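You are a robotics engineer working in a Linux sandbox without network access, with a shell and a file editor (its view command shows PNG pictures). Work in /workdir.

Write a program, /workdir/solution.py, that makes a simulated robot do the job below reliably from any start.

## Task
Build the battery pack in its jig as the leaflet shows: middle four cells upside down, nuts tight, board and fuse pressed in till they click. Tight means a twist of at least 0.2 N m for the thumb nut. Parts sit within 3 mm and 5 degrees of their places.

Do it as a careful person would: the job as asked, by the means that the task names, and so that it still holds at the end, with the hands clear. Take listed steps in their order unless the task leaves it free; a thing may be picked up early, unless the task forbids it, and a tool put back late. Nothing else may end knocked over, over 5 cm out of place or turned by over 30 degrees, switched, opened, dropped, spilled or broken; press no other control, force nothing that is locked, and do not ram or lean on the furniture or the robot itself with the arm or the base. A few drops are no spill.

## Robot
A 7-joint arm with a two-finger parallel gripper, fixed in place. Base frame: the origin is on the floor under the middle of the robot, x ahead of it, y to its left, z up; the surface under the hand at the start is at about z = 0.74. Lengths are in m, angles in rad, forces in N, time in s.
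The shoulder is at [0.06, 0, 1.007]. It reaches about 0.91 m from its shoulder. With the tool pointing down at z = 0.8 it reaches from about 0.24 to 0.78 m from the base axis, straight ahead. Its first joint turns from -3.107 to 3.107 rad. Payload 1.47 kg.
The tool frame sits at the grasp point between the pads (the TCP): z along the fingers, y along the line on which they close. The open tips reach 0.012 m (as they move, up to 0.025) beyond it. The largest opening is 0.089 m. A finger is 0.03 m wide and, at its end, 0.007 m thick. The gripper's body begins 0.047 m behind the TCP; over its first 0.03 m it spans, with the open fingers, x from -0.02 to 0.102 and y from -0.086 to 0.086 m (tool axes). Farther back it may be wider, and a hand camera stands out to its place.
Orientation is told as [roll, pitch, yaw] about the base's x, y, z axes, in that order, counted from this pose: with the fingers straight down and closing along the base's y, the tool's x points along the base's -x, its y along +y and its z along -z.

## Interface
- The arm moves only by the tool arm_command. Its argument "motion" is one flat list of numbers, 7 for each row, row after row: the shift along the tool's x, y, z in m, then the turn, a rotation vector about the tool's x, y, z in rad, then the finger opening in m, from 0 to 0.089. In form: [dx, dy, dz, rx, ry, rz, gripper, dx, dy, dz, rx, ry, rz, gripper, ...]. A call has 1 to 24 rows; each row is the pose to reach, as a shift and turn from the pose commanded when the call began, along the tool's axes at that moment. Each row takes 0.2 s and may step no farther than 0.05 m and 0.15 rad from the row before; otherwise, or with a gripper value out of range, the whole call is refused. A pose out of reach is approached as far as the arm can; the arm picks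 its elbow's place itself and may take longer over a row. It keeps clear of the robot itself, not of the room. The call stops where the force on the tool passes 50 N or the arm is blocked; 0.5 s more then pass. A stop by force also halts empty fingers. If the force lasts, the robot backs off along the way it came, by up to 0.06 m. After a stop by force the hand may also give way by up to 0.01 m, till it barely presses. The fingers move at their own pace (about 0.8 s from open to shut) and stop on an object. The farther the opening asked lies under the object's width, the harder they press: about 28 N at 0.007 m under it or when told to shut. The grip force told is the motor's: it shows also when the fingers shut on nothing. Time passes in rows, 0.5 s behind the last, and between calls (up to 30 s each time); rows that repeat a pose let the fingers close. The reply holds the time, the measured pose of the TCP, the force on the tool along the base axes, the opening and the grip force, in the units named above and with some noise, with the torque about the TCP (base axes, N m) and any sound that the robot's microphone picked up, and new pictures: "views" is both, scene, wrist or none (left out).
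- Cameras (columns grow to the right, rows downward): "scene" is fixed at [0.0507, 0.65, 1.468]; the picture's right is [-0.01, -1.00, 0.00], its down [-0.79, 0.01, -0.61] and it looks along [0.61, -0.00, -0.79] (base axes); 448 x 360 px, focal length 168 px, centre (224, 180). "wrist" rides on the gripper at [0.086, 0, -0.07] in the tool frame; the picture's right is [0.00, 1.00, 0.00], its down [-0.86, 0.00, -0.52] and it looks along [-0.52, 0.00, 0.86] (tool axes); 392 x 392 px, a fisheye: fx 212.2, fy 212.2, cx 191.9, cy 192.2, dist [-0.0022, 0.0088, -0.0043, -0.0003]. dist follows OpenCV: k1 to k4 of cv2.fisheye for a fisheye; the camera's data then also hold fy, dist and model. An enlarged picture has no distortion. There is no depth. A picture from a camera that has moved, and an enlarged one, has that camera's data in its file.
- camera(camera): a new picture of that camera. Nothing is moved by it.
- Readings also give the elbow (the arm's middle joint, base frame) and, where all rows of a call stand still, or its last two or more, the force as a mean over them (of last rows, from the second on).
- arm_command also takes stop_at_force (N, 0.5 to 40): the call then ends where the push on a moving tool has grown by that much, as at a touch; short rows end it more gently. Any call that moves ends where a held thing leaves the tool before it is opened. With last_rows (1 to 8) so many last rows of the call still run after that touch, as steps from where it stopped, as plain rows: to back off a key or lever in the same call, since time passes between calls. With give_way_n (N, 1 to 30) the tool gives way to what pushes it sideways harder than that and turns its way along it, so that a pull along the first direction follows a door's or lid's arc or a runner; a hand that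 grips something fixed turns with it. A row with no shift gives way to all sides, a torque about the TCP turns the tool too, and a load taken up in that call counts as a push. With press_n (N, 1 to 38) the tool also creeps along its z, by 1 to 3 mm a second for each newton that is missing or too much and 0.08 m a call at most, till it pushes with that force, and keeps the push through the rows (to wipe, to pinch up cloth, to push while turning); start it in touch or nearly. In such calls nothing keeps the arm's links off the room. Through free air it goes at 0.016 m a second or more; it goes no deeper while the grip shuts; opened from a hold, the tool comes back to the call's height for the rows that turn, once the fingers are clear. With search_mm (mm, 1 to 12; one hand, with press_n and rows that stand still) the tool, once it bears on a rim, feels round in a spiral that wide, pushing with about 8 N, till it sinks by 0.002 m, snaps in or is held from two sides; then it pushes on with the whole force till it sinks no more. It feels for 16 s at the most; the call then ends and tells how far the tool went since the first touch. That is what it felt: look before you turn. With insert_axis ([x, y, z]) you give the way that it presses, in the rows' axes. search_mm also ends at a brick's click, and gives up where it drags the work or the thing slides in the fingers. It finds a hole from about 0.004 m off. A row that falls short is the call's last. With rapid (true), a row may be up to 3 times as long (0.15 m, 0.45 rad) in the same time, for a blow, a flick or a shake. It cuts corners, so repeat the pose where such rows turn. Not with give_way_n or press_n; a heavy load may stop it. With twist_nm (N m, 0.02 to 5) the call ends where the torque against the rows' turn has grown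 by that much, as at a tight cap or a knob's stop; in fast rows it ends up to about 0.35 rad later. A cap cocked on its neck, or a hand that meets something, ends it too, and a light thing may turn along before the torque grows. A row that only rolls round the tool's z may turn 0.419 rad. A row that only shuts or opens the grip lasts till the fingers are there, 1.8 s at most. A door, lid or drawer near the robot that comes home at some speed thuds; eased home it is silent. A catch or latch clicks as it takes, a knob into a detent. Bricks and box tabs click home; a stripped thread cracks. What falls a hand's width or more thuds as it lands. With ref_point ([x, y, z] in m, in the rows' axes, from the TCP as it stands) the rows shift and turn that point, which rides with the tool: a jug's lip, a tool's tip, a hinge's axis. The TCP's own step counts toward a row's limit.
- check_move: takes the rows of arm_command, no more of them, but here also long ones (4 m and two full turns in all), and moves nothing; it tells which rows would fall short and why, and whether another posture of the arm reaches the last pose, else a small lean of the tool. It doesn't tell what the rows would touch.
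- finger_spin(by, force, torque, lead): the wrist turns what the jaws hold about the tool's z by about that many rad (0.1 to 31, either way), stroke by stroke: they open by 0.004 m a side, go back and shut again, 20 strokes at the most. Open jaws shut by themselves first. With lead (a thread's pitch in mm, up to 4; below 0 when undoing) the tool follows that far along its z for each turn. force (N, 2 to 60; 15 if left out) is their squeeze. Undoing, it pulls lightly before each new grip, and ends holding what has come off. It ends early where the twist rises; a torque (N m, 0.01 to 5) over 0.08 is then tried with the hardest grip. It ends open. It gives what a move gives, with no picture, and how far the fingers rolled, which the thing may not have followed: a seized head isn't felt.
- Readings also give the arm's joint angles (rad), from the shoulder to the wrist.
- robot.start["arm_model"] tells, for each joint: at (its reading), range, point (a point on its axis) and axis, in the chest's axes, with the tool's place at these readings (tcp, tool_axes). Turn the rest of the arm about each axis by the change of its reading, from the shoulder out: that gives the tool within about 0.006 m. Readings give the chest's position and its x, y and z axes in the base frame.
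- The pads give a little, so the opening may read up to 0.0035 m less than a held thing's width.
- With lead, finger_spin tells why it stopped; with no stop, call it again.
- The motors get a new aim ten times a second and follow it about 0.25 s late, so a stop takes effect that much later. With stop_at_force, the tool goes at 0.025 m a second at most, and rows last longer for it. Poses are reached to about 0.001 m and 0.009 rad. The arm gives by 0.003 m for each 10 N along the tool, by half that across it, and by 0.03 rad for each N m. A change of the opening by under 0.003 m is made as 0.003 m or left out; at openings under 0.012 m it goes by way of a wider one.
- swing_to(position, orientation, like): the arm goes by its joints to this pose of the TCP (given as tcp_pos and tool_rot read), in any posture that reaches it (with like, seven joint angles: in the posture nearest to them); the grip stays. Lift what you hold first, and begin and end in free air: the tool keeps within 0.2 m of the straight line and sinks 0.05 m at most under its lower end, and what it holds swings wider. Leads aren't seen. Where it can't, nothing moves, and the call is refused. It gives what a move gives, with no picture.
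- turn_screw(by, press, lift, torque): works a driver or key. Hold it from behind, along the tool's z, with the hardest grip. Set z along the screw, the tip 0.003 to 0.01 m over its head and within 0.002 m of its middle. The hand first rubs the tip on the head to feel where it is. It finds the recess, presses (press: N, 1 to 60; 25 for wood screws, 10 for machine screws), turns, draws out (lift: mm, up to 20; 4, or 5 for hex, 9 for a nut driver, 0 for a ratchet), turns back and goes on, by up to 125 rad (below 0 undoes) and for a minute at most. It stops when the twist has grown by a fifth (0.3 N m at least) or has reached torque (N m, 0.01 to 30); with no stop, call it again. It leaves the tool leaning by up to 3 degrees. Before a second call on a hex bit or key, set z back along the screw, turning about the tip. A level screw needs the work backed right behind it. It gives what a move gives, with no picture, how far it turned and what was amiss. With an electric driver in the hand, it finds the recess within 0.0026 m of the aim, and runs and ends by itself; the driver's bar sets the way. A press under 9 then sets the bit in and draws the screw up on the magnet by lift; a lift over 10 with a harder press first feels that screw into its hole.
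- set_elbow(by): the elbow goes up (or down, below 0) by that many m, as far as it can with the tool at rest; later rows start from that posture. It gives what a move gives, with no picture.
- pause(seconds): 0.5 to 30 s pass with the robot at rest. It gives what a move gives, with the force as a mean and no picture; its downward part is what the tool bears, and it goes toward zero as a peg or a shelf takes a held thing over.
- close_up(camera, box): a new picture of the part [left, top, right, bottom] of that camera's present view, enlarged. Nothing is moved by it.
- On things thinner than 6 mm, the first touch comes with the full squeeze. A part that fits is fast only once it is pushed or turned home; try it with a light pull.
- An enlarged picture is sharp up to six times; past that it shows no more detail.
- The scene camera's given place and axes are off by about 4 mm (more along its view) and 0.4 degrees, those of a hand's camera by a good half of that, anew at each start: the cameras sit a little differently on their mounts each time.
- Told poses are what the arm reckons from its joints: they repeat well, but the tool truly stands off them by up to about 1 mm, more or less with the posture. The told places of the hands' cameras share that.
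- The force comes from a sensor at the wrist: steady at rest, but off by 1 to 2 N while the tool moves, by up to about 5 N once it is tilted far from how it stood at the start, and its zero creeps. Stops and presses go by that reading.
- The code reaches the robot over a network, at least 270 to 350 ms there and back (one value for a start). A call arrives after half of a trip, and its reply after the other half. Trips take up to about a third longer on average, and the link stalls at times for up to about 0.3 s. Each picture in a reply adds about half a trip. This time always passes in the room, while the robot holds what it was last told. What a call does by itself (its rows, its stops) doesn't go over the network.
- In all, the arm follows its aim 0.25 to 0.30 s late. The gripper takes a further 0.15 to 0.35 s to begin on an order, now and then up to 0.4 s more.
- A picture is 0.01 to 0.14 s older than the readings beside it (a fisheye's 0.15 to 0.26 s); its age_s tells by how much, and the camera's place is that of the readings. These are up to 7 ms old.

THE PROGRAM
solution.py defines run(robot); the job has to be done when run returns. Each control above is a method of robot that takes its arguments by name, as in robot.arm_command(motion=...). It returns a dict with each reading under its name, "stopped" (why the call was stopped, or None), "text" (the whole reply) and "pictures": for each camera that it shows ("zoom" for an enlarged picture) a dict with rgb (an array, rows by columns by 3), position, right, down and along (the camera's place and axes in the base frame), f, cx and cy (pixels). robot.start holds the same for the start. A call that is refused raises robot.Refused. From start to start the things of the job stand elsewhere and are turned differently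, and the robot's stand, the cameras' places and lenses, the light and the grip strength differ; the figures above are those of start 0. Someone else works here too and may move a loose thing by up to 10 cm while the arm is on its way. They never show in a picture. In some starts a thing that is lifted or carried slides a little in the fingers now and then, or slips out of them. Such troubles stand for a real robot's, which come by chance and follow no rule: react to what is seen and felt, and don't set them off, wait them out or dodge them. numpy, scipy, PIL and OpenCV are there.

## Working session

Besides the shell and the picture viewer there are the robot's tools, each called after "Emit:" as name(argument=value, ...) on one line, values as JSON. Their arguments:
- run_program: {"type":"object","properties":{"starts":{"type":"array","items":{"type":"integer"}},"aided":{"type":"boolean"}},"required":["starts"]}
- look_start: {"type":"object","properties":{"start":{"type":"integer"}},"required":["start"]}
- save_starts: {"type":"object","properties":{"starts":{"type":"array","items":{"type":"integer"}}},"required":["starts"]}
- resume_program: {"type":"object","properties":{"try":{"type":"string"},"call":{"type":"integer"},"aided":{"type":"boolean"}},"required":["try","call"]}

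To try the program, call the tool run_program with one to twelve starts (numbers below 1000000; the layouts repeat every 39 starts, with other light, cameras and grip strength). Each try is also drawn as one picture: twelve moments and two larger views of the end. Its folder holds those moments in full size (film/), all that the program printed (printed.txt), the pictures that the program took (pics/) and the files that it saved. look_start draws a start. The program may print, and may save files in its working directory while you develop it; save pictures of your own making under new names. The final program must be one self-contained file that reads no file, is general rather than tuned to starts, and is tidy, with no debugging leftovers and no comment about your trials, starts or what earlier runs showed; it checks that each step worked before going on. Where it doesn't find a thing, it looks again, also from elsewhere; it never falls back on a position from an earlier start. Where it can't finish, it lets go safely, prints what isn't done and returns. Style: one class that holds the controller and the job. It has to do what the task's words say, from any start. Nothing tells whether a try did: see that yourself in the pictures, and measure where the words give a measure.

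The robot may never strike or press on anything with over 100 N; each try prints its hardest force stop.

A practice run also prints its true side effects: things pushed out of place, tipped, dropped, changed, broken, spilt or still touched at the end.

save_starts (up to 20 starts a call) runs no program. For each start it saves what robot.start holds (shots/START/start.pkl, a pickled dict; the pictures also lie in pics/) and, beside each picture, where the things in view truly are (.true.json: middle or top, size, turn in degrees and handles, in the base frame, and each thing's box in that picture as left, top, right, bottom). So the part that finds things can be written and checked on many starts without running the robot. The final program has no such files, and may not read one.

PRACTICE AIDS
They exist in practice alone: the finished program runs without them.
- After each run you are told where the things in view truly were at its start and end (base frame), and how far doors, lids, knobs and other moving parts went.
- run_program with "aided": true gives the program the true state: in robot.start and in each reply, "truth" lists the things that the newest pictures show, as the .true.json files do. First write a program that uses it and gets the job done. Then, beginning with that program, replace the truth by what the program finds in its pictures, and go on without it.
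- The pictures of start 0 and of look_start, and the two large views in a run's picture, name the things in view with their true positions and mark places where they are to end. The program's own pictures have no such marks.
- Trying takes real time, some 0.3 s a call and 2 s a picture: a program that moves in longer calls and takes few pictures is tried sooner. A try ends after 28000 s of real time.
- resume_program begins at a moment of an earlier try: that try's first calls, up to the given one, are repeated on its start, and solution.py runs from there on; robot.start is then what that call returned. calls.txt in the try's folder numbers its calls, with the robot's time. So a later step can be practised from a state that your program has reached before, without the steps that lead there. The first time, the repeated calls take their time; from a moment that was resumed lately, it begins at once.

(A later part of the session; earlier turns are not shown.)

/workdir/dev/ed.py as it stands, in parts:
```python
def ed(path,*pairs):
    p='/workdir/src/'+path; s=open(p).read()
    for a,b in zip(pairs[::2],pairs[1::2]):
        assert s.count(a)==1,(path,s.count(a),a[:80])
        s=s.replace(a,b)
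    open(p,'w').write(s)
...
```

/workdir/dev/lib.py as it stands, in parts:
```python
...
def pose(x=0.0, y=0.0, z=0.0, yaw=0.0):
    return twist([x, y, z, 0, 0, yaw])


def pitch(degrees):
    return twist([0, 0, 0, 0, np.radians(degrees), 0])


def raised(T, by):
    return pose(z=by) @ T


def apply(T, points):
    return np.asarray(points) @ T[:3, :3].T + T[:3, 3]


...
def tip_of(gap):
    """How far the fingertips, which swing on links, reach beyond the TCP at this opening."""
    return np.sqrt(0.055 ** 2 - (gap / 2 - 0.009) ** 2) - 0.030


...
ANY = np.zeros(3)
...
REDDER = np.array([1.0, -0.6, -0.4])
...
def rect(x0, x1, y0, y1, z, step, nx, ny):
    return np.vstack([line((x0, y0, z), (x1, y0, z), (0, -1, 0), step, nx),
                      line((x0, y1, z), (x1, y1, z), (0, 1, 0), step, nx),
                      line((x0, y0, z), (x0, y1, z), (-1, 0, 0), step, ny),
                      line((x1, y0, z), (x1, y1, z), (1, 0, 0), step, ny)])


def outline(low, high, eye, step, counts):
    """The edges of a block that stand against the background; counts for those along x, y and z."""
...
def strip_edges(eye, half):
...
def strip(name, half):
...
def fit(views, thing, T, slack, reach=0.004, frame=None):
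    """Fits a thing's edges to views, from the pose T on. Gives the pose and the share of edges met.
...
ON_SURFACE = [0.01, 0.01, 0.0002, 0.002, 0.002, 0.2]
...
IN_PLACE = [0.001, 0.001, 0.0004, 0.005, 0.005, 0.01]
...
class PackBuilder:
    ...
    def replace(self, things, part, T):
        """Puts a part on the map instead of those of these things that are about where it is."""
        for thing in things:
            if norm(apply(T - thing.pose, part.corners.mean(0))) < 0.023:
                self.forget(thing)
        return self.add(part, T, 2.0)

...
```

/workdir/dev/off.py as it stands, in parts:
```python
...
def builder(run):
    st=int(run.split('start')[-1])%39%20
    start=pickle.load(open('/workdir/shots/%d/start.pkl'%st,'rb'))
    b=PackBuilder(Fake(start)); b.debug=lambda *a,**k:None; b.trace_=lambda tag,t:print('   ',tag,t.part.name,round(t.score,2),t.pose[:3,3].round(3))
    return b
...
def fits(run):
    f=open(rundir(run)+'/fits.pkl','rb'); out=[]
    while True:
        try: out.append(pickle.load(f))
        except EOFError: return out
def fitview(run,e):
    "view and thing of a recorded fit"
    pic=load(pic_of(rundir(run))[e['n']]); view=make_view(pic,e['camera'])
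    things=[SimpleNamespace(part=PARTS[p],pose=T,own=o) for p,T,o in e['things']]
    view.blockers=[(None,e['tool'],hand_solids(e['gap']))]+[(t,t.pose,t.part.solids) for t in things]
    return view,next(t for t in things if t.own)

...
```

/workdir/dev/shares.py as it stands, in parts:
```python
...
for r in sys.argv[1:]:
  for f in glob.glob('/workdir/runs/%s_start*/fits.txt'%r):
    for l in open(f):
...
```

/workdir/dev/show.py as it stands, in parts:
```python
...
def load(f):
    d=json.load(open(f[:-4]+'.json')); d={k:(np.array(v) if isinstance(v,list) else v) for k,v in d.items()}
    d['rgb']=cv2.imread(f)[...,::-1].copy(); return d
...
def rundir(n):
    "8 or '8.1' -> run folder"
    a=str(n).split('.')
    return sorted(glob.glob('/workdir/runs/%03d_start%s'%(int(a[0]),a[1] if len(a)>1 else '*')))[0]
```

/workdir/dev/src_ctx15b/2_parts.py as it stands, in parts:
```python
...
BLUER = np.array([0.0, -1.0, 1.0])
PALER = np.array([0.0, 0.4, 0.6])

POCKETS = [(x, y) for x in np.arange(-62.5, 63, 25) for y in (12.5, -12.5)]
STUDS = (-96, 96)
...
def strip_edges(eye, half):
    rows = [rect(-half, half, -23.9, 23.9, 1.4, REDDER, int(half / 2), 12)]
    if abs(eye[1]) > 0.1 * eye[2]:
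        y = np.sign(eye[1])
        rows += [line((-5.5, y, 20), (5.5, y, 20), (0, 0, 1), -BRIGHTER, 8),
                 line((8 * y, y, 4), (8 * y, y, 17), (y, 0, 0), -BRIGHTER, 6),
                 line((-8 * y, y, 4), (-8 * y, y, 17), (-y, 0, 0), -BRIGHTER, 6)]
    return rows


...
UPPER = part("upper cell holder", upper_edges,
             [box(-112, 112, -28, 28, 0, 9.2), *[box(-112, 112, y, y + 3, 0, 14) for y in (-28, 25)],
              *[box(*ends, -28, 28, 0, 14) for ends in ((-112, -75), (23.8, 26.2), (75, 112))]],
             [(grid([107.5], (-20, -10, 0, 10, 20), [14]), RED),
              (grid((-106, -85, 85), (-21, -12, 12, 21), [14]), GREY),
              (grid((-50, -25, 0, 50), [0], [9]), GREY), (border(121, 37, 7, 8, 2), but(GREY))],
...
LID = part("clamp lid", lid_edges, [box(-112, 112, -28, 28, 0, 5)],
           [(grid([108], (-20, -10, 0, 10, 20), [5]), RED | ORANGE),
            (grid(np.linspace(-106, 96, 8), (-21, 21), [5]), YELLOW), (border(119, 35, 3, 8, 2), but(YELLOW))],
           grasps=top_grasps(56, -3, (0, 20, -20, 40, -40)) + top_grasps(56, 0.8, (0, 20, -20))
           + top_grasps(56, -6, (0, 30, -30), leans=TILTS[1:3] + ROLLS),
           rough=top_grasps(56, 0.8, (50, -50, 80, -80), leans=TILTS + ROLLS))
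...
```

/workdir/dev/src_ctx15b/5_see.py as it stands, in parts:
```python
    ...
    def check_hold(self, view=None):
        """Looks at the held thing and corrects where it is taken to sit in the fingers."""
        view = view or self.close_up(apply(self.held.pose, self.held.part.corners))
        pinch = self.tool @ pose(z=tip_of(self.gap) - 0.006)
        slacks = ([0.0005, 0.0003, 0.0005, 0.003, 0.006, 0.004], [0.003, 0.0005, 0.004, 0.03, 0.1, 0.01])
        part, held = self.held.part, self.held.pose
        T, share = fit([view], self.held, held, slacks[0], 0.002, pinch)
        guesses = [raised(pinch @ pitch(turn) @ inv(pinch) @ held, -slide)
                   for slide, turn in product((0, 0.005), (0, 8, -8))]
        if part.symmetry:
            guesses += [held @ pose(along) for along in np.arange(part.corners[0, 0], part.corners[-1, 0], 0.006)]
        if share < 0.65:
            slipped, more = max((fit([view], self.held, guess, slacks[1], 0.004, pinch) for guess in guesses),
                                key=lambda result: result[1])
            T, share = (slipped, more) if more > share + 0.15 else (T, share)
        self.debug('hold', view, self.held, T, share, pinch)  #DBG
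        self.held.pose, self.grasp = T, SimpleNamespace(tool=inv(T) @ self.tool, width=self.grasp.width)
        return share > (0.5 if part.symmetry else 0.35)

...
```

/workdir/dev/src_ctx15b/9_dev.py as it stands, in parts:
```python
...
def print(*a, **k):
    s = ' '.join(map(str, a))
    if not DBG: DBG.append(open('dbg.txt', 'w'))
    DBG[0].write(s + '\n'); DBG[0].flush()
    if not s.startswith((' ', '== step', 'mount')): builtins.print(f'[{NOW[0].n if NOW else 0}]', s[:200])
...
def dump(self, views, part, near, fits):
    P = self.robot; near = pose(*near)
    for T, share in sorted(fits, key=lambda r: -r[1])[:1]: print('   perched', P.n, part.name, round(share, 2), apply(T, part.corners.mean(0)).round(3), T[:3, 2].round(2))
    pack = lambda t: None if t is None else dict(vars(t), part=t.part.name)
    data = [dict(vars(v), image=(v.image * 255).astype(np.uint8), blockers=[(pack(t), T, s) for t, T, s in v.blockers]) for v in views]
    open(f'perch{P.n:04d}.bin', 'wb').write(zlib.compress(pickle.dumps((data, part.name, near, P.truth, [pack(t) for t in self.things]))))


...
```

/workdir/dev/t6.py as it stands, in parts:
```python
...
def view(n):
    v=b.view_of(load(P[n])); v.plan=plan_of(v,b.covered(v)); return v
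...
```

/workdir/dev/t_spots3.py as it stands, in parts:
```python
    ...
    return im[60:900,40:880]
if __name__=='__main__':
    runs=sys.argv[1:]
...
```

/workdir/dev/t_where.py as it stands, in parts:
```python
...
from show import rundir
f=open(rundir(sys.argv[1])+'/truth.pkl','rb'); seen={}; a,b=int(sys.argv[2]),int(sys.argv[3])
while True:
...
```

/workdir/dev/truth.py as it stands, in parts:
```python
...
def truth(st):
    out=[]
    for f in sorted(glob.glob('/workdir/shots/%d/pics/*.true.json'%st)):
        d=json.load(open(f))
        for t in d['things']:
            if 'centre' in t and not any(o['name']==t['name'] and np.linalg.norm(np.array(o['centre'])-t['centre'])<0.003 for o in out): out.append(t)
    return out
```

View /workdir/pics/a.png

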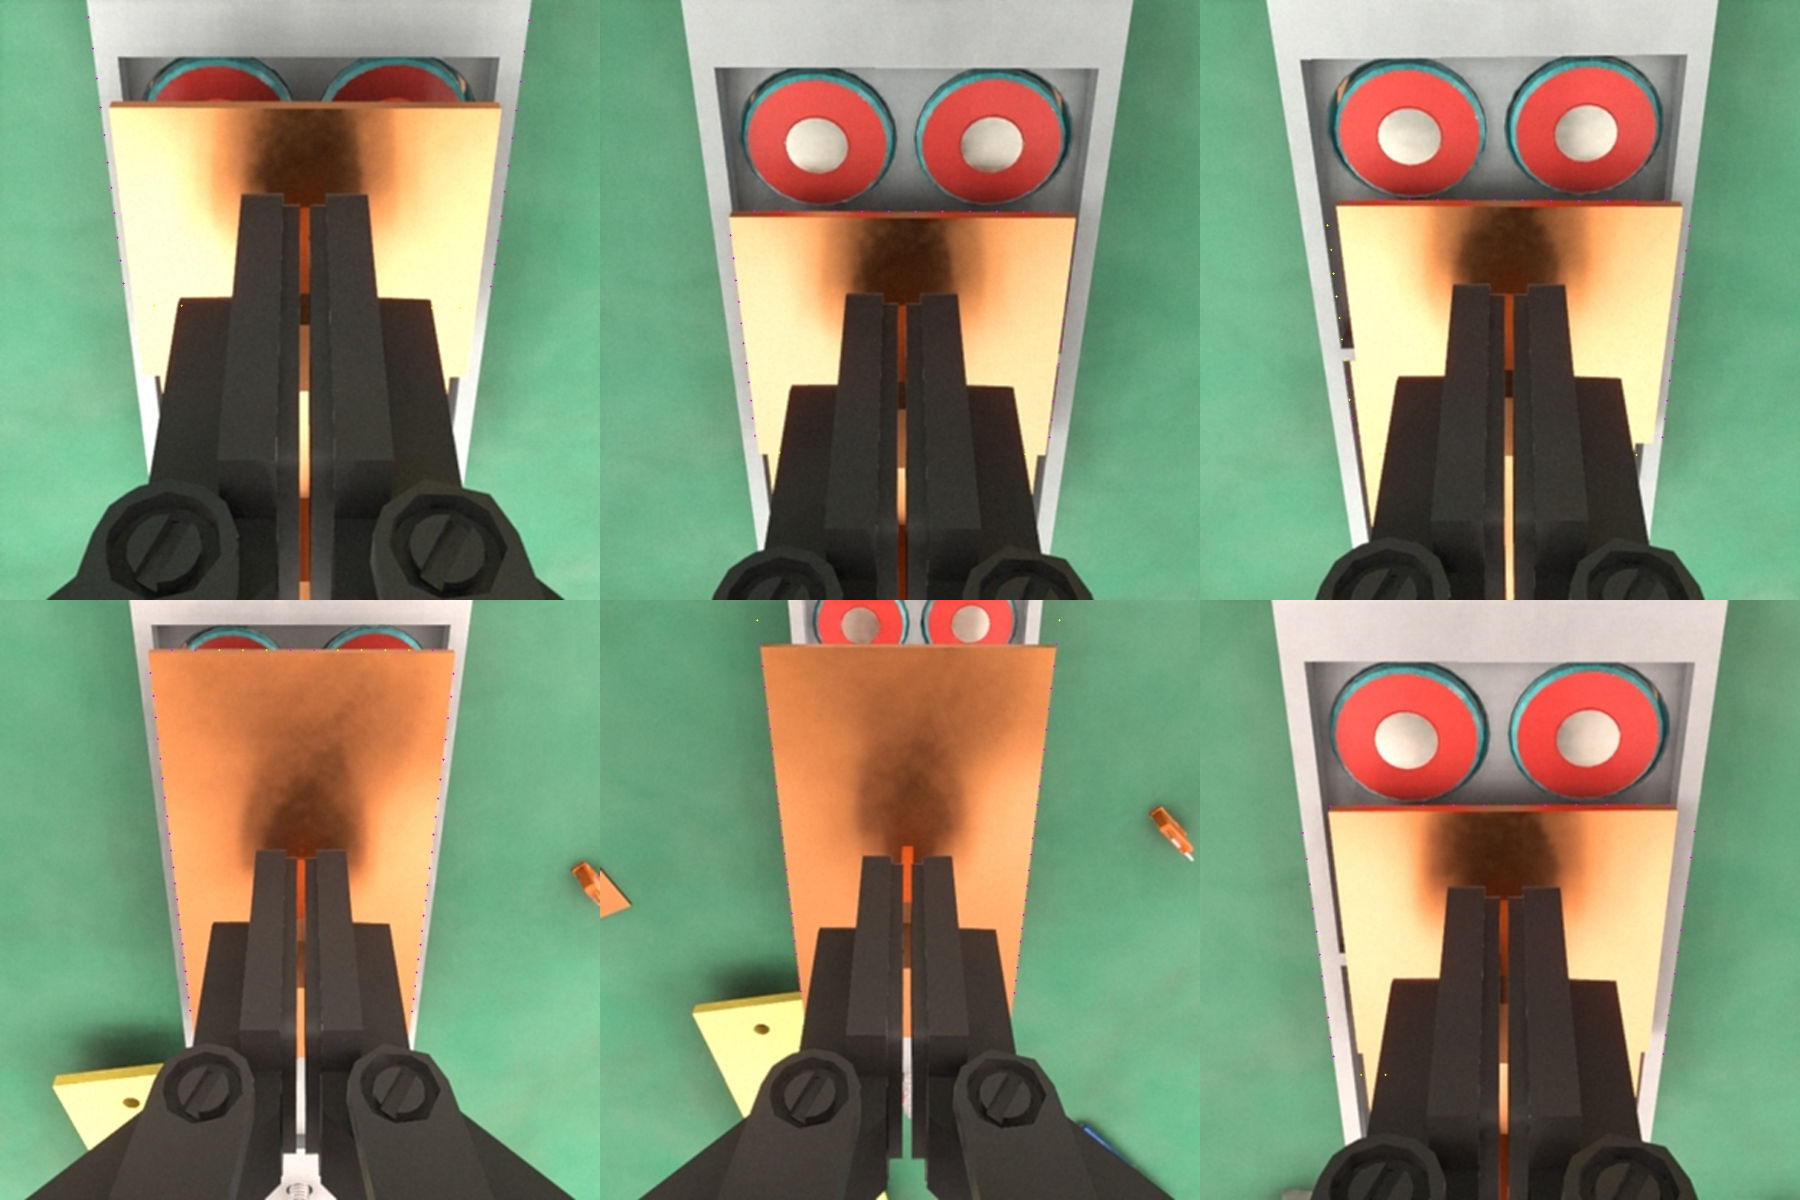

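```bash
cd /workdir/dev; cat > t_strip.py <<'E'
from off import *
import collections,os,multiprocessing as mp
def truths(run):
    f=open(rundir(run)+'/truth.pkl','rb'); out={}
    while True:
        try: n,t=pickle.load(f); out[n]=t['things'] if isinstance(t,dict) else t
        except EOFError: return out
def edges_with(step,sil,endstep=None):
    def mk(half):
        def f(eye):
            rows=lib.strip_edges(eye,half)[1:]
            if sil: r=outline((-half,-23.9,0),(half,23.9,1.4),eye,step,(int(half/2),12,0))
            else: r=rect(-half,half,-23.9,23.9,1.4,step,int(half/2),12)
            if endstep is not None:
                r=r.copy(); r[np.abs(r[:,4])>0.5,9:]=endstep
            return [r]+rows
        return f
    return mk
Y=np.array([0.7,0.3,-1.0]); RB=np.array([1,0,-1.0]); Y2=np.array([0.5,0.5,-1.0])
V={'old':edges_with(REDDER,0),'sil':edges_with(REDDER,1),'Y':edges_with(Y,0),'Ysil':edges_with(Y,1),'YsilA':edges_with(Y,1,ANY),'YA':edges_with(Y,0,ANY),'RBsilA':edges_with(RB,1,ANY),'Y2silA':edges_with(Y2,1,ANY)}
def one(d):
    run=d.split('/')[-1]; run='%d.%s'%(int(run[:3]),run.split('start')[1]); out=[]
    try: F=fits(run); TR=truths(run)
    except Exception as x: return out
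    for e in F:
        if 'strip' not in e['part'] or e['n'] not in TR: continue
        tr=[t for t in TR[e['n']] if t['name']==e['part']]
        if not tr: continue
        try: view,th=fitview(run,e)
        except Exception as x: continue
        part=th.part; half=48.2 if 'long' in part.name else 23.2
        T0=e['before']
        if norm(apply(T0,part.corners.mean(0))-tr[0]['centre'])>0.004: continue
        view.blockers=[(t,T0 if t is th else T,s) for t,T,s in view.blockers]
        for k,mk in V.items():
            th.part=SimpleNamespace(**dict(vars(part),edges=mk(half)))
            if e['tag']=='hold':
                pinch=e['tool']@pose(z=tip_of(e['gap'])-0.006)
                T,s=fit([view],th,T0,[0.0005, 0.0003, 0.0005, 0.003, 0.006, 0.004],0.002,pinch)
            elif e['tag']=='sits': T,s=fit([view],th,T0,IN_PLACE,0.002)
            else: T,s=max((fit([view],th,T0,ON_SURFACE,r) for r in (0.003,0.007)),key=lambda r:r[1])
            err=(apply(T,part.corners.mean(0))-tr[0]['centre'])*1000
            out.append((e['tag'],part.name[:5],k,s,norm(err[:2]),abs(err[2]),run,e['n']))
    return out
if __name__=='__main__':
    ds=[d for r in sys.argv[1:] for d in glob.glob('/workdir/runs/%s_start*'%r)]
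    R=[x for o in mp.Pool(os.cpu_count()).map(one,ds) for x in o]
    pickle.dump(R,open('/tmp/strip.pkl','wb'))
    D=collections.defaultdict(list)
    for r in R: D[r[:3]].append(r[3:6])
    for k in sorted(D):
        a=np.array(D[k]); print('%-8s%-6s%-8s'%k,len(a),'low',np.sort(a[:,0])[:4].round(2),'med %.2f'%np.median(a[:,0]),'xy rms %.2f max %.1f'%(np.sqrt((a[:,1]**2).mean()),a[:,1].max()),'z %.2f %.1f'%(np.sqrt((a[:,2]**2).mean()),a[:,2].max()))
E
nproc; time python3 t_strip.py 063 061 060 059 058 057 056 055
```

```text
2
hold    long  RBsilA   38 low [0.6  0.89 0.89 0.93] med 0.98 xy rms 0.87 max 2.0 z 0.79 3.1
hold    long  Y        38 low [0.39 0.82 0.84 0.84] med 0.89 xy rms 0.87 max 1.8 z 0.80 3.3
hold    long  Y2silA   38 low [0.6  0.88 0.89 0.93] med 0.98 xy rms 0.87 max 2.0 z 0.78 3.1
hold    long  YA       38 low [0.39 0.85 0.89 0.93] med 0.98 xy rms 0.77 max 1.8 z 0.78 3.3
hold    long  Ysil     38 low [0.39 0.71 0.79 0.79] med 0.87 xy rms 0.88 max 2.0 z 0.81 3.3
hold    long  YsilA    38 low [0.6  0.88 0.88 0.93] med 0.98 xy rms 0.87 max 2.0 z 0.79 3.1
hold    long  old      38 low [0.39 0.83 0.84 0.84] med 0.89 xy rms 0.88 max 1.7 z 0.83 3.3
hold    long  sil      38 low [0.39 0.77 0.79 0.8 ] med 0.86 xy rms 0.87 max 1.9 z 0.84 3.3
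hold    short RBsilA   45 low [0.66 0.67 0.75 0.81] med 0.97 xy rms 0.85 max 1.7 z 0.72 2.1
hold    short Y        45 low [0.51 0.61 0.67 0.69] med 0.81 xy rms 0.86 max 1.6 z 0.68 1.9
hold    short Y2silA   45 low [0.66 0.67 0.81 0.86] med 0.97 xy rms 0.85 max 1.7 z 0.69 2.0
hold    short YA       45 low [0.44 0.63 0.67 0.71] med 0.94 xy rms 0.93 max 1.7 z 0.68 2.0
hold    short Ysil     45 low [0.46 0.58 0.64 0.72] med 0.86 xy rms 0.85 max 1.7 z 0.70 2.0
hold    short YsilA    45 low [0.66 0.67 0.81 0.86] med 0.97 xy rms 0.85 max 1.7 z 0.70 2.0
hold    short old      45 low [0.19 0.33 0.36 0.44] med 0.81 xy rms 0.87 max 1.7 z 0.72 2.2
hold    short sil      45 low [0.17 0.36 0.36 0.42] med 0.74 xy rms 0.86 max 1.7 z 0.74 2.2
measure long  RBsilA   56 low [0.67 0.68 0.68 0.72] med 1.00 xy rms 0.89 max 1.9 z 0.05 0.1
measure long  Y        56 low [0.62 0.67 0.71 0.72] med 1.00 xy rms 0.74 max 1.7 z 0.09 0.2
measure long  Y2silA   56 low [0.72 0.72 0.78 0.81] med 1.00 xy rms 0.89 max 1.9 z 0.05 0.1
measure long  YA       56 low [0.67 0.71 0.72 0.72] med 1.00 xy rms 0.76 max 1.8 z 0.09 0.1
measure long  Ysil     56 low [0.71 0.71 0.75 0.76] med 1.00 xy rms 0.84 max 1.8 z 0.07 0.2
measure long  YsilA    56 low [0.69 0.71 0.72 0.75] med 1.00 xy rms 0.89 max 1.9 z 0.05 0.1
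measure long  old      56 low [0.5  0.57 0.65 0.65] med 1.00 xy rms 0.74 max 1.7 z 0.09 0.2
measure long  sil      56 low [0.58 0.65 0.67 0.69] med 1.00 xy rms 0.84 max 1.8 z 0.06 0.2
measure short RBsilA   76 low [0.5 0.5 0.5 0.5] med 1.00 xy rms 0.99 max 2.1 z 0.34 2.0
measure short Y        76 low [0.5 0.5 0.5 0.5] med 1.00 xy rms 0.82 max 1.6 z 0.35 2.0
measure short Y2silA   76 low [0.5 0.5 0.5 0.5] med 1.00 xy rms 0.99 max 2.1 z 0.34 2.0
measure short YA       76 low [0.5 0.5 0.5 0.5] med 1.00 xy rms 0.83 max 1.6 z 0.35 2.0
measure short Ysil     76 low [0.5 0.5 0.5 0.5] med 1.00 xy rms 0.96 max 2.0 z 0.34 2.0
measure short YsilA    76 low [0.5 0.5 0.5 0.5] med 1.00 xy rms 0.99 max 2.1 z 0.34 2.0
measure short old      76 low [0.5 0.5 0.5 0.5] med 0.99 xy rms 0.82 max 1.6 z 0.36 2.0
measure short sil      76 low [0.5 0.5 0.5 0.5] med 1.00 xy rms 0.96 max 2.0 z 0.35 2.0
sits    long  RBsilA   36 low [0.83 0.83 0.83 0.85] med 1.00 xy rms 0.77 max 1.5 z 0.83 1.6
sits    long  Y        36 low [1. 1. 1. 1.] med 1.00 xy rms 0.74 max 1.7 z 0.75 1.4
sits    long  Y2silA   36 low [0.83 0.83 0.83 0.85] med 1.00 xy rms 0.77 max 1.5 z 0.82 1.6
sits    long  YA       36 low [0.92 0.93 0.99 1.  ] med 1.00 xy rms 0.75 max 1.6 z 0.78 1.4
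sits    long  Ysil     36 low [0.83 0.83 0.83 0.83] med 1.00 xy rms 0.83 max 1.9 z 0.74 1.5
sits    long  YsilA    36 low [0.83 0.83 0.83 0.85] med 1.00 xy rms 0.77 max 1.5 z 0.83 1.6
sits    long  old      36 low [0.85 0.94 0.97 0.97] med 1.00 xy rms 0.74 max 1.7 z 0.78 1.4
sits    long  sil      36 low [0.83 0.83 0.85 0.85] med 1.00 xy rms 0.82 max 1.9 z 0.76 1.5
sits    short RBsilA   36 low [0.74 0.74 0.74 0.74] med 1.00 xy rms 0.72 max 1.6 z 0.79 1.5
sits    short Y        36 low [0.72 0.74 0.74 0.98] med 1.00 xy rms 0.69 max 1.6 z 0.85 1.6
sits    short Y2silA   36 low [0.74 0.74 0.74 0.74] med 1.00 xy rms 0.72 max 1.7 z 0.78 1.5
sits    short YA       36 low [0.74 0.74 0.74 0.74] med 1.00 xy rms 0.84 max 1.8 z 0.82 1.6
sits    short Ysil     36 low [0.74 0.78 0.8  0.8 ] med 1.00 xy rms 0.82 max 2.0 z 0.73 1.4
sits    short YsilA    36 low [0.74 0.74 0.74 0.74] med 1.00 xy rms 0.72 max 1.7 z 0.78 1.5
sits    short old      36 low [0.72 0.74 0.74 0.74] med 1.00 xy rms 0.69 max 1.6 z 0.85 1.6
sits    short sil      36 low [0.83 0.83 0.85 0.85] med 0.99 xy rms 0.80 max 2.0 z 0.77 1.4
real	0m22.114s
user	0m39.556s
sys	0m0.303s
```

```bash
cd /workdir/dev; python3 - <<'E'
import pickle,collections
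R=pickle.load(open('/tmp/strip.pkl','rb'))
D=collections.defaultdict(dict)
for tag,p,k,s,exy,ez,run,n in R: D[tag,p,run,n][k]=(s,exy,ez)
for key,v in D.items():
    if key[0]!='measure' and min(x[0] for x in v.values())<0.7 or (key[0]=='measure' and v['Y'][0]<0.7): print(key,' '.join('%s %.2f'%(k,x[0]) for k,x in v.items()), 'err',round(v['Y'][1],1),round(v['Y'][2],1))
E
```

```text
('hold', 'short', '63.34', 442) old 0.67 sil 0.64 Y 0.75 Ysil 0.86 YsilA 1.00 YA 0.97 RBsilA 1.00 Y2silA 1.00 err 0.3 0.3
('measure', 'long ', '63.211', 56) old 0.50 sil 0.65 Y 0.62 Ysil 0.75 YsilA 0.75 YA 0.76 RBsilA 0.68 Y2silA 0.81 err 0.9 0.0
('measure', 'long ', '63.211', 456) old 0.57 sil 0.67 Y 0.67 Ysil 0.71 YsilA 0.71 YA 0.72 RBsilA 0.68 Y2silA 0.72 err 0.6 0.0
('hold', 'short', '63.211', 486) old 0.36 sil 0.36 Y 0.69 Ysil 0.75 YsilA 0.86 YA 0.81 RBsilA 0.75 Y2silA 0.94 err 0.1 0.1
('hold', 'short', '63.211', 492) old 0.47 sil 0.42 Y 0.86 Ysil 0.64 YsilA 0.97 YA 0.97 RBsilA 0.92 Y2silA 0.97 err 1.4 0.9
('measure', 'short', '63.211', 601) old 0.61 sil 0.87 Y 0.62 Ysil 0.87 YsilA 0.87 YA 0.67 RBsilA 0.87 Y2silA 0.92 err 0.7 0.0
('measure', 'short', '63.211', 631) old 0.59 sil 0.85 Y 0.69 Ysil 0.95 YsilA 0.95 YA 0.72 RBsilA 0.87 Y2silA 0.97 err 0.7 0.0
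('hold', 'short', '63.211', 648) old 0.33 sil 0.36 Y 0.75 Ysil 0.86 YsilA 0.94 YA 0.94 RBsilA 0.92 Y2silA 0.97 err 0.9 1.9
('hold', 'short', '63.211', 797) old 0.19 sil 0.17 Y 0.81 Ysil 0.86 YsilA 0.97 YA 0.94 RBsilA 0.83 Y2silA 0.97 err 0.4 0.4
('hold', 'short', '63.37', 624) old 0.44 sil 0.44 Y 0.72 Ysil 0.81 YsilA 0.92 YA 0.97 RBsilA 0.92 Y2silA 0.92 err 0.8 0.2
('measure', 'short', '63.37', 655) old 0.50 sil 0.50 Y 0.50 Ysil 0.50 YsilA 0.50 YA 0.50 RBsilA 0.50 Y2silA 0.50 err 0.9 0.0
('hold', 'short', '61.203', 582) old 0.47 sil 0.50 Y 0.61 Ysil 0.58 YsilA 0.67 YA 0.44 RBsilA 0.67 Y2silA 0.67 err 0.5 0.1
('measure', 'short', '61.6', 513) old 0.50 sil 0.50 Y 0.50 Ysil 0.50 YsilA 0.50 YA 0.50 RBsilA 0.50 Y2silA 0.50 err 0.7 0.0
('hold', 'short', '61.206', 486) old 0.69 sil 0.75 Y 0.75 Ysil 0.86 YsilA 0.94 YA 0.89 RBsilA 0.94 Y2silA 0.94 err 0.9 0.6
('measure', 'short', '61.141', 525) old 0.50 sil 0.50 Y 0.50 Ysil 0.50 YsilA 0.50 YA 0.50 RBsilA 0.50 Y2silA 0.50 err 1.2 0.0
('measure', 'short', '61.196', 63) old 0.50 sil 0.50 Y 0.50 Ysil 0.50 YsilA 0.50 YA 0.50 RBsilA 0.50 Y2silA 0.50 err 1.5 0.0
('hold', 'short', '61.195', 469) old 0.81 sil 0.69 Y 0.86 Ysil 0.75 YsilA 1.00 YA 1.00 RBsilA 1.00 Y2silA 1.00 err 1.3 0.5
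('measure', 'short', '61.202', 447) old 0.50 sil 0.50 Y 0.50 Ysil 0.50 YsilA 0.50 YA 0.50 RBsilA 0.50 Y2silA 0.50 err 0.5 0.0
('measure', 'short', '61.207', 34) old 0.50 sil 0.50 Y 0.50 Ysil 0.50 YsilA 0.50 YA 0.50 RBsilA 0.50 Y2silA 0.50 err 0.3 0.0
('hold', 'long ', '61.199', 424) old 0.39 sil 0.39 Y 0.39 Ysil 0.39 YsilA 0.60 YA 0.39 RBsilA 0.60 Y2silA 0.60 err 1.4 3.3
('measure', 'short', '61.199', 447) old 0.50 sil 0.50 Y 0.50 Ysil 0.50 YsilA 0.50 YA 0.50 RBsilA 0.50 Y2silA 0.50 err 0.4 0.0
('measure', 'short', '61.208', 37) old 0.50 sil 0.50 Y 0.50 Ysil 0.50 YsilA 0.50 YA 0.50 RBsilA 0.50 Y2silA 0.50 err 1.6 0.0
('measure', 'short', '61.208', 63) old 0.50 sil 0.50 Y 0.50 Ysil 0.50 YsilA 0.50 YA 0.50 RBsilA 0.50 Y2silA 0.50 err 1.0 0.0
('measure', 'short', '61.208', 533) old 0.50 sil 0.50 Y 0.50 Ysil 0.50 YsilA 0.50 YA 0.50 RBsilA 0.50 Y2silA 0.50 err 1.5 0.0
('hold', 'short', '61.198', 473) old 0.64 sil 0.72 Y 0.81 Ysil 0.86 YsilA 0.97 YA 1.00 RBsilA 0.97 Y2silA 0.97 err 1.1 0.0
('measure', 'short', '60.6', 487) old 0.50 sil 0.50 Y 0.50 Ysil 0.50 YsilA 0.50 YA 0.50 RBsilA 0.50 Y2silA 0.50 err 0.4 0.0
('measure', 'short', '60.102', 603) old 0.50 sil 0.50 Y 0.50 Ysil 0.50 YsilA 0.50 YA 0.50 RBsilA 0.50 Y2silA 0.50 err 1.2 0.0
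('measure', 'short', '60.10', 430) old 0.50 sil 0.50 Y 0.50 Ysil 0.50 YsilA 0.50 YA 0.50 RBsilA 0.50 Y2silA 0.50 err 0.6 0.0
('measure', 'short', '60.24', 533) old 0.50 sil 0.50 Y 0.50 Ysil 0.50 YsilA 0.50 YA 0.50 RBsilA 0.50 Y2silA 0.50 err 0.7 0.0
('measure', 'short', '60.68', 453) old 0.50 sil 0.50 Y 0.50 Ysil 0.50 YsilA 0.50 YA 0.50 RBsilA 0.50 Y2silA 0.50 err 0.5 0.0
('measure', 'short', '60.5', 468) old 0.50 sil 0.50 Y 0.50 Ysil 0.50 YsilA 0.50 YA 0.50 RBsilA 0.50 Y2silA 0.50 err 1.3 0.0
('measure', 'short', '60.63', 473) old 0.50 sil 0.50 Y 0.50 Ysil 0.50 YsilA 0.50 YA 0.50 RBsilA 0.50 Y2silA 0.50 err 1.1 0.0
('measure', 'short', '60.21', 429) old 0.50 sil 0.50 Y 0.50 Ysil 0.50 YsilA 0.50 YA 0.50 RBsilA 0.50 Y2silA 0.50 err 0.5 0.0
('hold', 'short', '55.62', 500) old 0.51 sil 0.46 Y 0.51 Ysil 0.46 YsilA 0.66 YA 0.63 RBsilA 0.66 Y2silA 0.66 err 1.5 0.0
('measure', 'short', '55.60', 478) old 0.50 sil 0.50 Y 0.50 Ysil 0.50 YsilA 0.50 YA 0.50 RBsilA 0.50 Y2silA 0.50 err 0.1 0.0
('measure', 'short', '55.68', 461) old 0.50 sil 0.50 Y 0.50 Ysil 0.50 YsilA 0.50 YA 0.50 RBsilA 0.50 Y2silA 0.50 err 0.3 0.0
('measure', 'short', '55.68', 478) old 0.50 sil 0.50 Y 0.50 Ysil 0.50 YsilA 0.50 YA 0.50 RBsilA 0.50 Y2silA 0.50 err 0.6 0.0
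('hold', 'short', '55.68', 493) old 0.64 sil 0.89 Y 0.67 Ysil 0.97 YsilA 0.94 YA 0.67 RBsilA 0.94 Y2silA 1.00 err 0.7 0.4
('measure', 'short', '55.59', 460) old 0.50 sil 0.50 Y 0.50 Ysil 0.50 YsilA 0.50 YA 0.50 RBsilA 0.50 Y2silA 0.50 err 1.3 0.0
('hold', 'short', '55.67', 454) old 0.81 sil 0.64 Y 0.86 Ysil 0.83 YsilA 0.97 YA 1.00 RBsilA 0.97 Y2silA 0.97 err 0.3 0.9
```

```bash
cd /workdir/dev; python3 - <<'E'
s=open('t_strip.py').read()
s=s.replace("def edges_with(step,sil,endstep=None):","def edges_with(step,sil,endstep=None,z0=0):").replace("outline((-half,-23.9,0),","outline((-half,-23.9,z0),")
import re
s=re.sub(r"V=\{.*\}\n","V={'old':edges_with(REDDER,0),'Y2':edges_with(Y2,0),'Y2A':edges_with(Y2,0,ANY),'Y2silA':edges_with(Y2,1,ANY),'Y2silA5':edges_with(Y2,1,ANY,0.5),'Y2silA8':edges_with(Y2,1,ANY,0.8),'Y2sil5':edges_with(Y2,1,None,0.5),'AA5':edges_with(ANY,1,None,0.5)}\n",s)
open('t_strip.py','w').write(s)
E
python3 t_strip.py 063 061 060 059 058 057 056 055 054 053 052 051 050 049 048 047
```

```text
hold    long  AA5      38 low [0.4  0.56 0.83 0.91] med 0.97 xy rms 0.81 max 1.9 z 0.77 3.2
hold    long  Y2       38 low [0.39 0.82 0.83 0.84] med 0.91 xy rms 0.87 max 1.8 z 0.80 3.3
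hold    long  Y2A      38 low [0.39 0.83 0.89 0.93] med 0.98 xy rms 0.77 max 1.8 z 0.77 3.3
hold    long  Y2sil5   38 low [0.39 0.75 0.81 0.83] med 0.88 xy rms 0.86 max 1.9 z 0.81 3.3
hold    long  Y2silA   38 low [0.6  0.88 0.89 0.93] med 0.98 xy rms 0.87 max 2.0 z 0.78 3.1
hold    long  Y2silA5  38 low [0.39 0.89 0.89 0.95] med 0.98 xy rms 0.82 max 1.9 z 0.78 3.3
hold    long  Y2silA8  38 low [0.42 0.89 0.93 0.95] med 0.98 xy rms 0.79 max 1.9 z 0.77 3.3
hold    long  old      38 low [0.39 0.83 0.84 0.84] med 0.89 xy rms 0.88 max 1.7 z 0.83 3.3
hold    short AA5      45 low [0.66 0.67 0.67 0.78] med 0.94 xy rms 0.81 max 1.4 z 0.64 1.8
hold    short Y2       45 low [0.51 0.58 0.67 0.67] med 0.83 xy rms 0.86 max 1.6 z 0.66 1.9
hold    short Y2A      45 low [0.44 0.63 0.67 0.69] med 0.97 xy rms 0.93 max 1.7 z 0.67 1.9
hold    short Y2sil5   45 low [0.51 0.58 0.72 0.75] med 0.86 xy rms 0.80 max 1.4 z 0.67 2.0
hold    short Y2silA   45 low [0.66 0.67 0.81 0.86] med 0.97 xy rms 0.85 max 1.7 z 0.69 2.0
hold    short Y2silA5  45 low [0.66 0.67 0.81 0.83] med 0.94 xy rms 0.81 max 1.4 z 0.66 2.0
hold    short Y2silA8  45 low [0.58 0.66 0.67 0.78] med 0.94 xy rms 0.87 max 1.5 z 0.67 1.9
hold    short old      45 low [0.19 0.33 0.36 0.44] med 0.81 xy rms 0.87 max 1.7 z 0.72 2.2
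measure long  AA5      57 low [0.72 0.83 0.92 0.93] med 1.00 xy rms 0.83 max 1.9 z 0.07 0.1
measure long  Y2       57 low [0.58 0.67 0.71 0.72] med 1.00 xy rms 0.73 max 1.7 z 0.09 0.2
measure long  Y2A      57 low [0.72 0.75 0.76 0.82] med 1.00 xy rms 0.75 max 1.8 z 0.09 0.1
measure long  Y2sil5   57 low [0.62 0.71 0.75 0.78] med 1.00 xy rms 0.79 max 1.8 z 0.08 0.2
measure long  Y2silA   57 low [0.72 0.72 0.78 0.81] med 1.00 xy rms 0.89 max 1.9 z 0.05 0.1
measure long  Y2silA5  57 low [0.72 0.75 0.76 0.81] med 1.00 xy rms 0.83 max 1.8 z 0.06 0.1
measure long  Y2silA8  57 low [0.72 0.76 0.78 0.79] med 1.00 xy rms 0.80 max 1.8 z 0.07 0.1
measure long  old      57 low [0.5  0.57 0.65 0.65] med 1.00 xy rms 0.73 max 1.7 z 0.09 0.2
measure short AA5      78 low [0.35 0.5  0.5  0.5 ] med 1.00 xy rms 0.90 max 1.9 z 0.33 2.0
measure short Y2       78 low [0.5 0.5 0.5 0.5] med 1.00 xy rms 0.81 max 1.6 z 0.35 2.0
measure short Y2A      78 low [0.5 0.5 0.5 0.5] med 1.00 xy rms 0.82 max 1.6 z 0.34 2.0
measure short Y2sil5   78 low [0.5 0.5 0.5 0.5] med 1.00 xy rms 0.88 max 1.9 z 0.34 2.0
measure short Y2silA   78 low [0.5 0.5 0.5 0.5] med 1.00 xy rms 0.98 max 2.1 z 0.34 2.0
measure short Y2silA5  78 low [0.5 0.5 0.5 0.5] med 1.00 xy rms 0.89 max 1.9 z 0.34 2.0
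measure short Y2silA8  78 low [0.5 0.5 0.5 0.5] med 1.00 xy rms 0.86 max 1.8 z 0.34 2.0
measure short old      78 low [0.5 0.5 0.5 0.5] med 0.98 xy rms 0.81 max 1.6 z 0.35 2.0
sits    long  AA5      36 low [0.67 0.81 0.83 0.83] med 1.00 xy rms 0.79 max 1.5 z 0.68 1.5
sits    long  Y2       36 low [1. 1. 1. 1.] med 1.00 xy rms 0.74 max 1.7 z 0.74 1.4
sits    long  Y2A      36 low [0.88 0.92 0.97 0.97] med 1.00 xy rms 0.75 max 1.6 z 0.77 1.4
sits    long  Y2sil5   36 low [0.83 0.83 1.   1.  ] med 1.00 xy rms 0.79 max 1.8 z 0.72 1.4
sits    long  Y2silA   36 low [0.83 0.83 0.83 0.85] med 1.00 xy rms 0.77 max 1.5 z 0.82 1.6
sits    long  Y2silA5  36 low [0.83 0.83 0.83 0.83] med 1.00 xy rms 0.74 max 1.5 z 0.80 1.6
sits    long  Y2silA8  36 low [0.83 0.83 0.85 0.86] med 1.00 xy rms 0.75 max 1.5 z 0.78 1.5
sits    long  old      36 low [0.85 0.94 0.97 0.97] med 1.00 xy rms 0.74 max 1.7 z 0.78 1.4
sits    short AA5      36 low [0.67 0.74 0.74 0.74] med 1.00 xy rms 0.80 max 2.0 z 0.70 1.4
sits    short Y2       36 low [0.72 0.74 0.74 0.98] med 1.00 xy rms 0.69 max 1.6 z 0.84 1.6
sits    short Y2A      36 low [0.74 0.74 0.74 0.74] med 1.00 xy rms 0.84 max 1.8 z 0.81 1.6
sits    short Y2sil5   36 low [0.98 0.98 1.   1.  ] med 1.00 xy rms 0.77 max 1.9 z 0.74 1.5
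sits    short Y2silA   36 low [0.74 0.74 0.74 0.74] med 1.00 xy rms 0.72 max 1.7 z 0.78 1.5
sits    short Y2silA5  36 low [0.74 0.74 0.74 0.74] med 1.00 xy rms 0.80 max 1.9 z 0.76 1.4
sits    short Y2silA8  36 low [0.74 0.74 0.74 0.74] med 1.00 xy rms 0.83 max 1.8 z 0.76 1.5
sits    short old      36 low [0.72 0.74 0.74 0.74] med 1.00 xy rms 0.69 max 1.6 z 0.85 1.6
```

```bash
cd /workdir; grep -h "hold.*strip" runs/055_start62/fits.txt runs/061_start203/fits.txt runs/061_start199/fits.txt | cut -c1-170; python3 - <<'E'
import cv2,numpy as np,glob
fs=['runs/055_start62/d0500_hold_0.jpg','runs/061_start203/d0582_hold_0.jpg','runs/061_start199/d0424_hold_0.jpg']
ims=[cv2.resize(cv2.imread(f),(600,600)) for f in fs]
cv2.imwrite('pics/a.png',np.hstack(ims))
E
```

```text
  [479] hold long copper strip share 0.85 change [ 0.3 -0.1 -0.6] [0. 0. 0.] at [0.3766 0.4005 0.8475] | vs long copper  [-0.4  0.5  1.5] tilt 1
  [500] hold short copper strip share 0.83 change [ 0.8  0.  -1.9] [ 0.3 -0.1 -0. ] at [0.4305 0.3463 0.8485] | vs short copper [-0.5  0.3  1.5] tilt 0
  [561] hold long copper strip share 0.86 change [-0.1  0.1 -0.6] [-0.  0. -0.] at [0.3775 0.3993 0.8461] | vs long copper  [ 0.5 -0.7  0.1] tilt 0
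  [582] hold short copper strip share 0.81 change [ 1.6  0.1 -1.9] [-0.6  0.2  0.1] at [0.4324 0.3439 0.8477] | vs short copper [ 1.4 -1.1  1.7] tilt 1
  [424] hold long copper strip share 0.93 change [23.8 -0.1  2.8] [-0.2  0.  -0.2] at [0.5359 0.3833 0.8436] | vs long copper  [ 16.9 -15.7   0.6] tilt 0
  [428] hold long copper strip share 0.95 change [-23.2   0.2   0.2] [-0.   0.3 -0.1] at [0.5048 0.4143 0.8465] | vs long copper  [-0.2  0.3  1.5] tilt 1
  [432] hold long copper strip share 0.93 change [ 0.1 -0.  -0.1] [ 0. -0.  0.] at [0.52   0.4001 0.8465] | vs long copper  [0.  0.1 0.5] tilt 1
  [462] hold short copper strip share 0.94 change [ 0.  -0.1 -0.5] [ 0. -0. -0.] at [0.5727 0.3467 0.8467] | vs short copper [-0.3  0.7  0.7] tilt 0
```

View /workdir/pics/a.png

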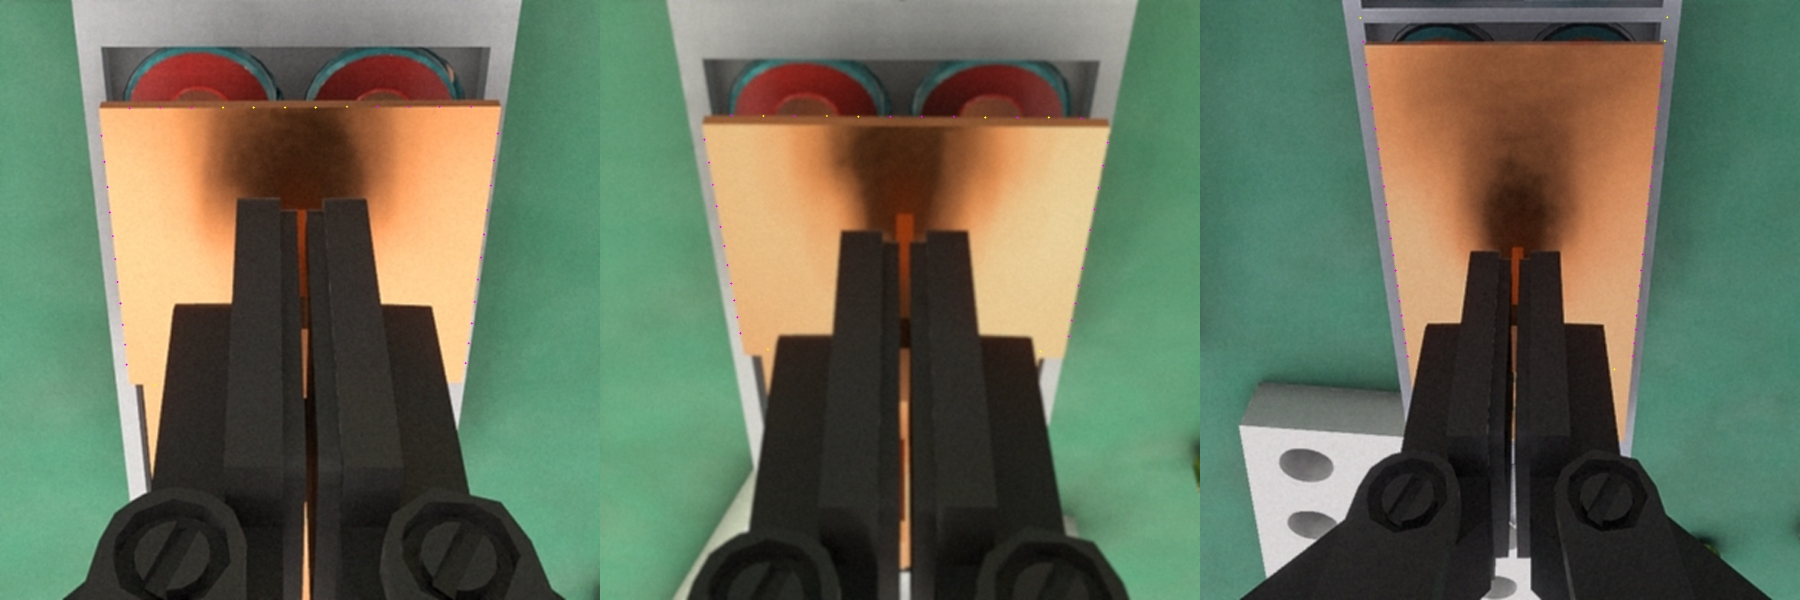

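```bash
cd /workdir/dev; cat > e.py <<'E'
from ed import ed
ed('2_parts.py',
'''PALER = np.array([0.0, 0.4, 0.6])
''','''PALER = np.array([0.0, 0.4, 0.6])
YELLOWER = np.array([0.5, 0.5, -1.0])
''',
'''    rows = [rect(-half, half, -23.9, 23.9, 1.4, REDDER, int(half / 2), 12)]
''','''    plate = outline((-half, -23.9, 0.5), (half, 23.9, 1.4), eye, YELLOWER, (int(half / 2), 12, 0))
    plate[plate[:, 8] < 0, 9:] = ANY  # a cut side that faces the eye may be light or dark
    rows = [plate]
''')
ed('5_see.py',
'''        if part.symmetry:
            guesses += [held''','''        if part in (UPPER, LID):
            guesses += [held''')
E
cat ed.py; python3 e.py; cd ..; ./build.sh lib; cd dev; cat > t_hold2.py <<'E'
from off import *
from t_strip import truths
import collections,os,multiprocessing as mp
def one(d):
    run=d.split('/')[-1]; run='%d.%s'%(int(run[:3]),run.split('start')[1]); out=[]
    try: F=fits(run); TR=truths(run)
    except Exception as x: return out
    for e in F:
        if 'strip' not in e['part'] or e['n'] not in TR or e['tag']!='hold': continue
        tr=[t for t in TR[e['n']] if t['name']==e['part']]
        if not tr: continue
        try: view,th=fitview(run,e)
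        except Exception as x: continue
        part=th.part; mid=part.corners.mean(0)
        T0=e['before']
        off=tr[0]['centre']-apply(T0,mid)
        if norm(off[:2])>0.004: T0=pose(*off)@T0
        b=builder(rundir(run)); res=[]
        b.debug=lambda tag,v,t,T,s,f:res.append((T,s))
        pinch=e['tool']@pose(z=tip_of(e['gap'])-0.006)
        for k,T1 in (('as is',T0),('slid 3',raised(T0,0.003)),('slid 6',raised(T0,0.006)),('pitch 8',pinch@pitch(8)@inv(pinch)@T0),('pitch -6',pinch@pitch(-6)@inv(pinch)@T0)):
            b.tool,b.gap,b.held=e['tool'],e['gap'],th; th.pose=T1; b.grasp=SimpleNamespace(width=0.002)
            view.blockers=[(t,T1 if t is th else T,s) for t,T,s in view.blockers]
            ok=b.check_hold(view); T,s=res[-1]
            err=(apply(T,mid)-tr[0]['centre'])*1000
            out.append((k,part.name[:5],ok,s,norm(err[:2]),abs(err[2]),np.degrees(np.arccos(T[2,2])),run,e['n']))
    return out
if __name__=='__main__':
    ds=[d for r in sys.argv[1:] for d in glob.glob('/workdir/runs/%s_start*'%r)]
    R=[x for o in mp.Pool(2).map(one,ds) for x in o]
    D=collections.defaultdict(list)
    for r in R: D[r[:2]].append(r[2:7])
    for k in sorted(D):
        a=np.array(D[k]); print('%-9s%-6s'%k,len(a),'ok',a[:,0].sum(),'low',np.sort(a[:,1])[:4].round(2),'med %.2f'%np.median(a[:,1]),'xy rms %.2f max %.1f'%(np.sqrt((a[:,2]**2).mean()),a[:,2].max()),'z %.2f %.1f'%(np.sqrt((a[:,3]**2).mean()),a[:,3].max()),'tilt max %.1f'%a[:,4].max())
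    for r in R:
        if r[0]=='as is' and (r[3]<0.7 or r[4]>2 or r[5]>2): print(r)
E
time python3 t_hold2.py 063 061 060 059 058 057 056 055
```

```text
def ed(path,*pairs):
    p='/workdir/src/'+path; s=open(p).read()
    for a,b in zip(pairs[::2],pairs[1::2]):
        assert s.count(a)==1,(path,s.count(a),a[:80])
        s=s.replace(a,b)
    open(p,'w').write(s)
def rep(path,start,end,new):
    "replace from start up to (not including) end"
    p='/workdir/src/'+path; s=open(p).read()
    assert s.count(start)==1,(path,s.count(start),start)
    a=s.index(start); b=s.index(end,a+1) if end else len(s)
    open(p,'w').write(s[:a]+new+s[b:])
2431 solution.py
as is    long   41 ok 41.0 low [0.88 0.89 0.89 0.93] med 0.98 xy rms 0.78 max 1.9 z 0.60 1.5 tilt max 0.9
as is    short  58 ok 58.0 low [0.66 0.67 0.78 0.81] med 0.94 xy rms 0.78 max 1.4 z 0.84 2.1 tilt max 3.6
pitch -6 long   41 ok 41.0 low [0.88 0.93 0.95 0.95] med 0.98 xy rms 2.08 max 4.6 z 0.64 1.6 tilt max 0.8
pitch -6 short  58 ok 58.0 low [0.66 0.66 0.66 0.66] med 0.94 xy rms 0.91 max 2.6 z 0.90 2.1 tilt max 6.2
pitch 8  long   41 ok 41.0 low [0.88 0.93 0.95 0.95] med 0.98 xy rms 1.95 max 4.4 z 0.63 1.6 tilt max 0.9
pitch 8  short  58 ok 58.0 low [0.83 0.83 0.86 0.89] med 0.94 xy rms 0.93 max 2.6 z 0.90 1.9 tilt max 3.6
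slid 3   long   41 ok 41.0 low [0.75 0.93 0.95 0.95] med 1.00 xy rms 1.79 max 4.3 z 0.73 2.6 tilt max 0.8
slid 3   short  58 ok 58.0 low [0.66 0.66 0.69 0.7 ] med 0.94 xy rms 0.97 max 2.6 z 1.14 3.4 tilt max 3.6
slid 6   long   41 ok 41.0 low [0.88 0.89 0.93 0.95] med 1.00 xy rms 1.22 max 4.1 z 0.66 1.7 tilt max 0.9
slid 6   short  58 ok 58.0 low [0.83 0.86 0.89 0.89] med 0.94 xy rms 0.98 max 2.6 z 0.94 2.2 tilt max 4.5
('as is', 'short', np.True_, np.float64(0.6666666666666666), np.float64(0.5700216893071856), np.float64(0.08346519619628623), np.float64(0.17993119719965017), '63.211', 745)
('as is', 'short', np.True_, np.float64(0.8888888888888888), np.float64(0.7603543773358786), np.float64(2.1152645961012295), np.float64(3.5266729422617975), '63.211', 800)
('as is', 'short', np.True_, np.float64(0.6571428571428571), np.float64(1.2702567752239533), np.float64(0.14246801374961926), np.float64(0.1928469118310006), '55.62', 500)
real	0m16.704s
user	0m31.625s
sys	0m0.185s
```

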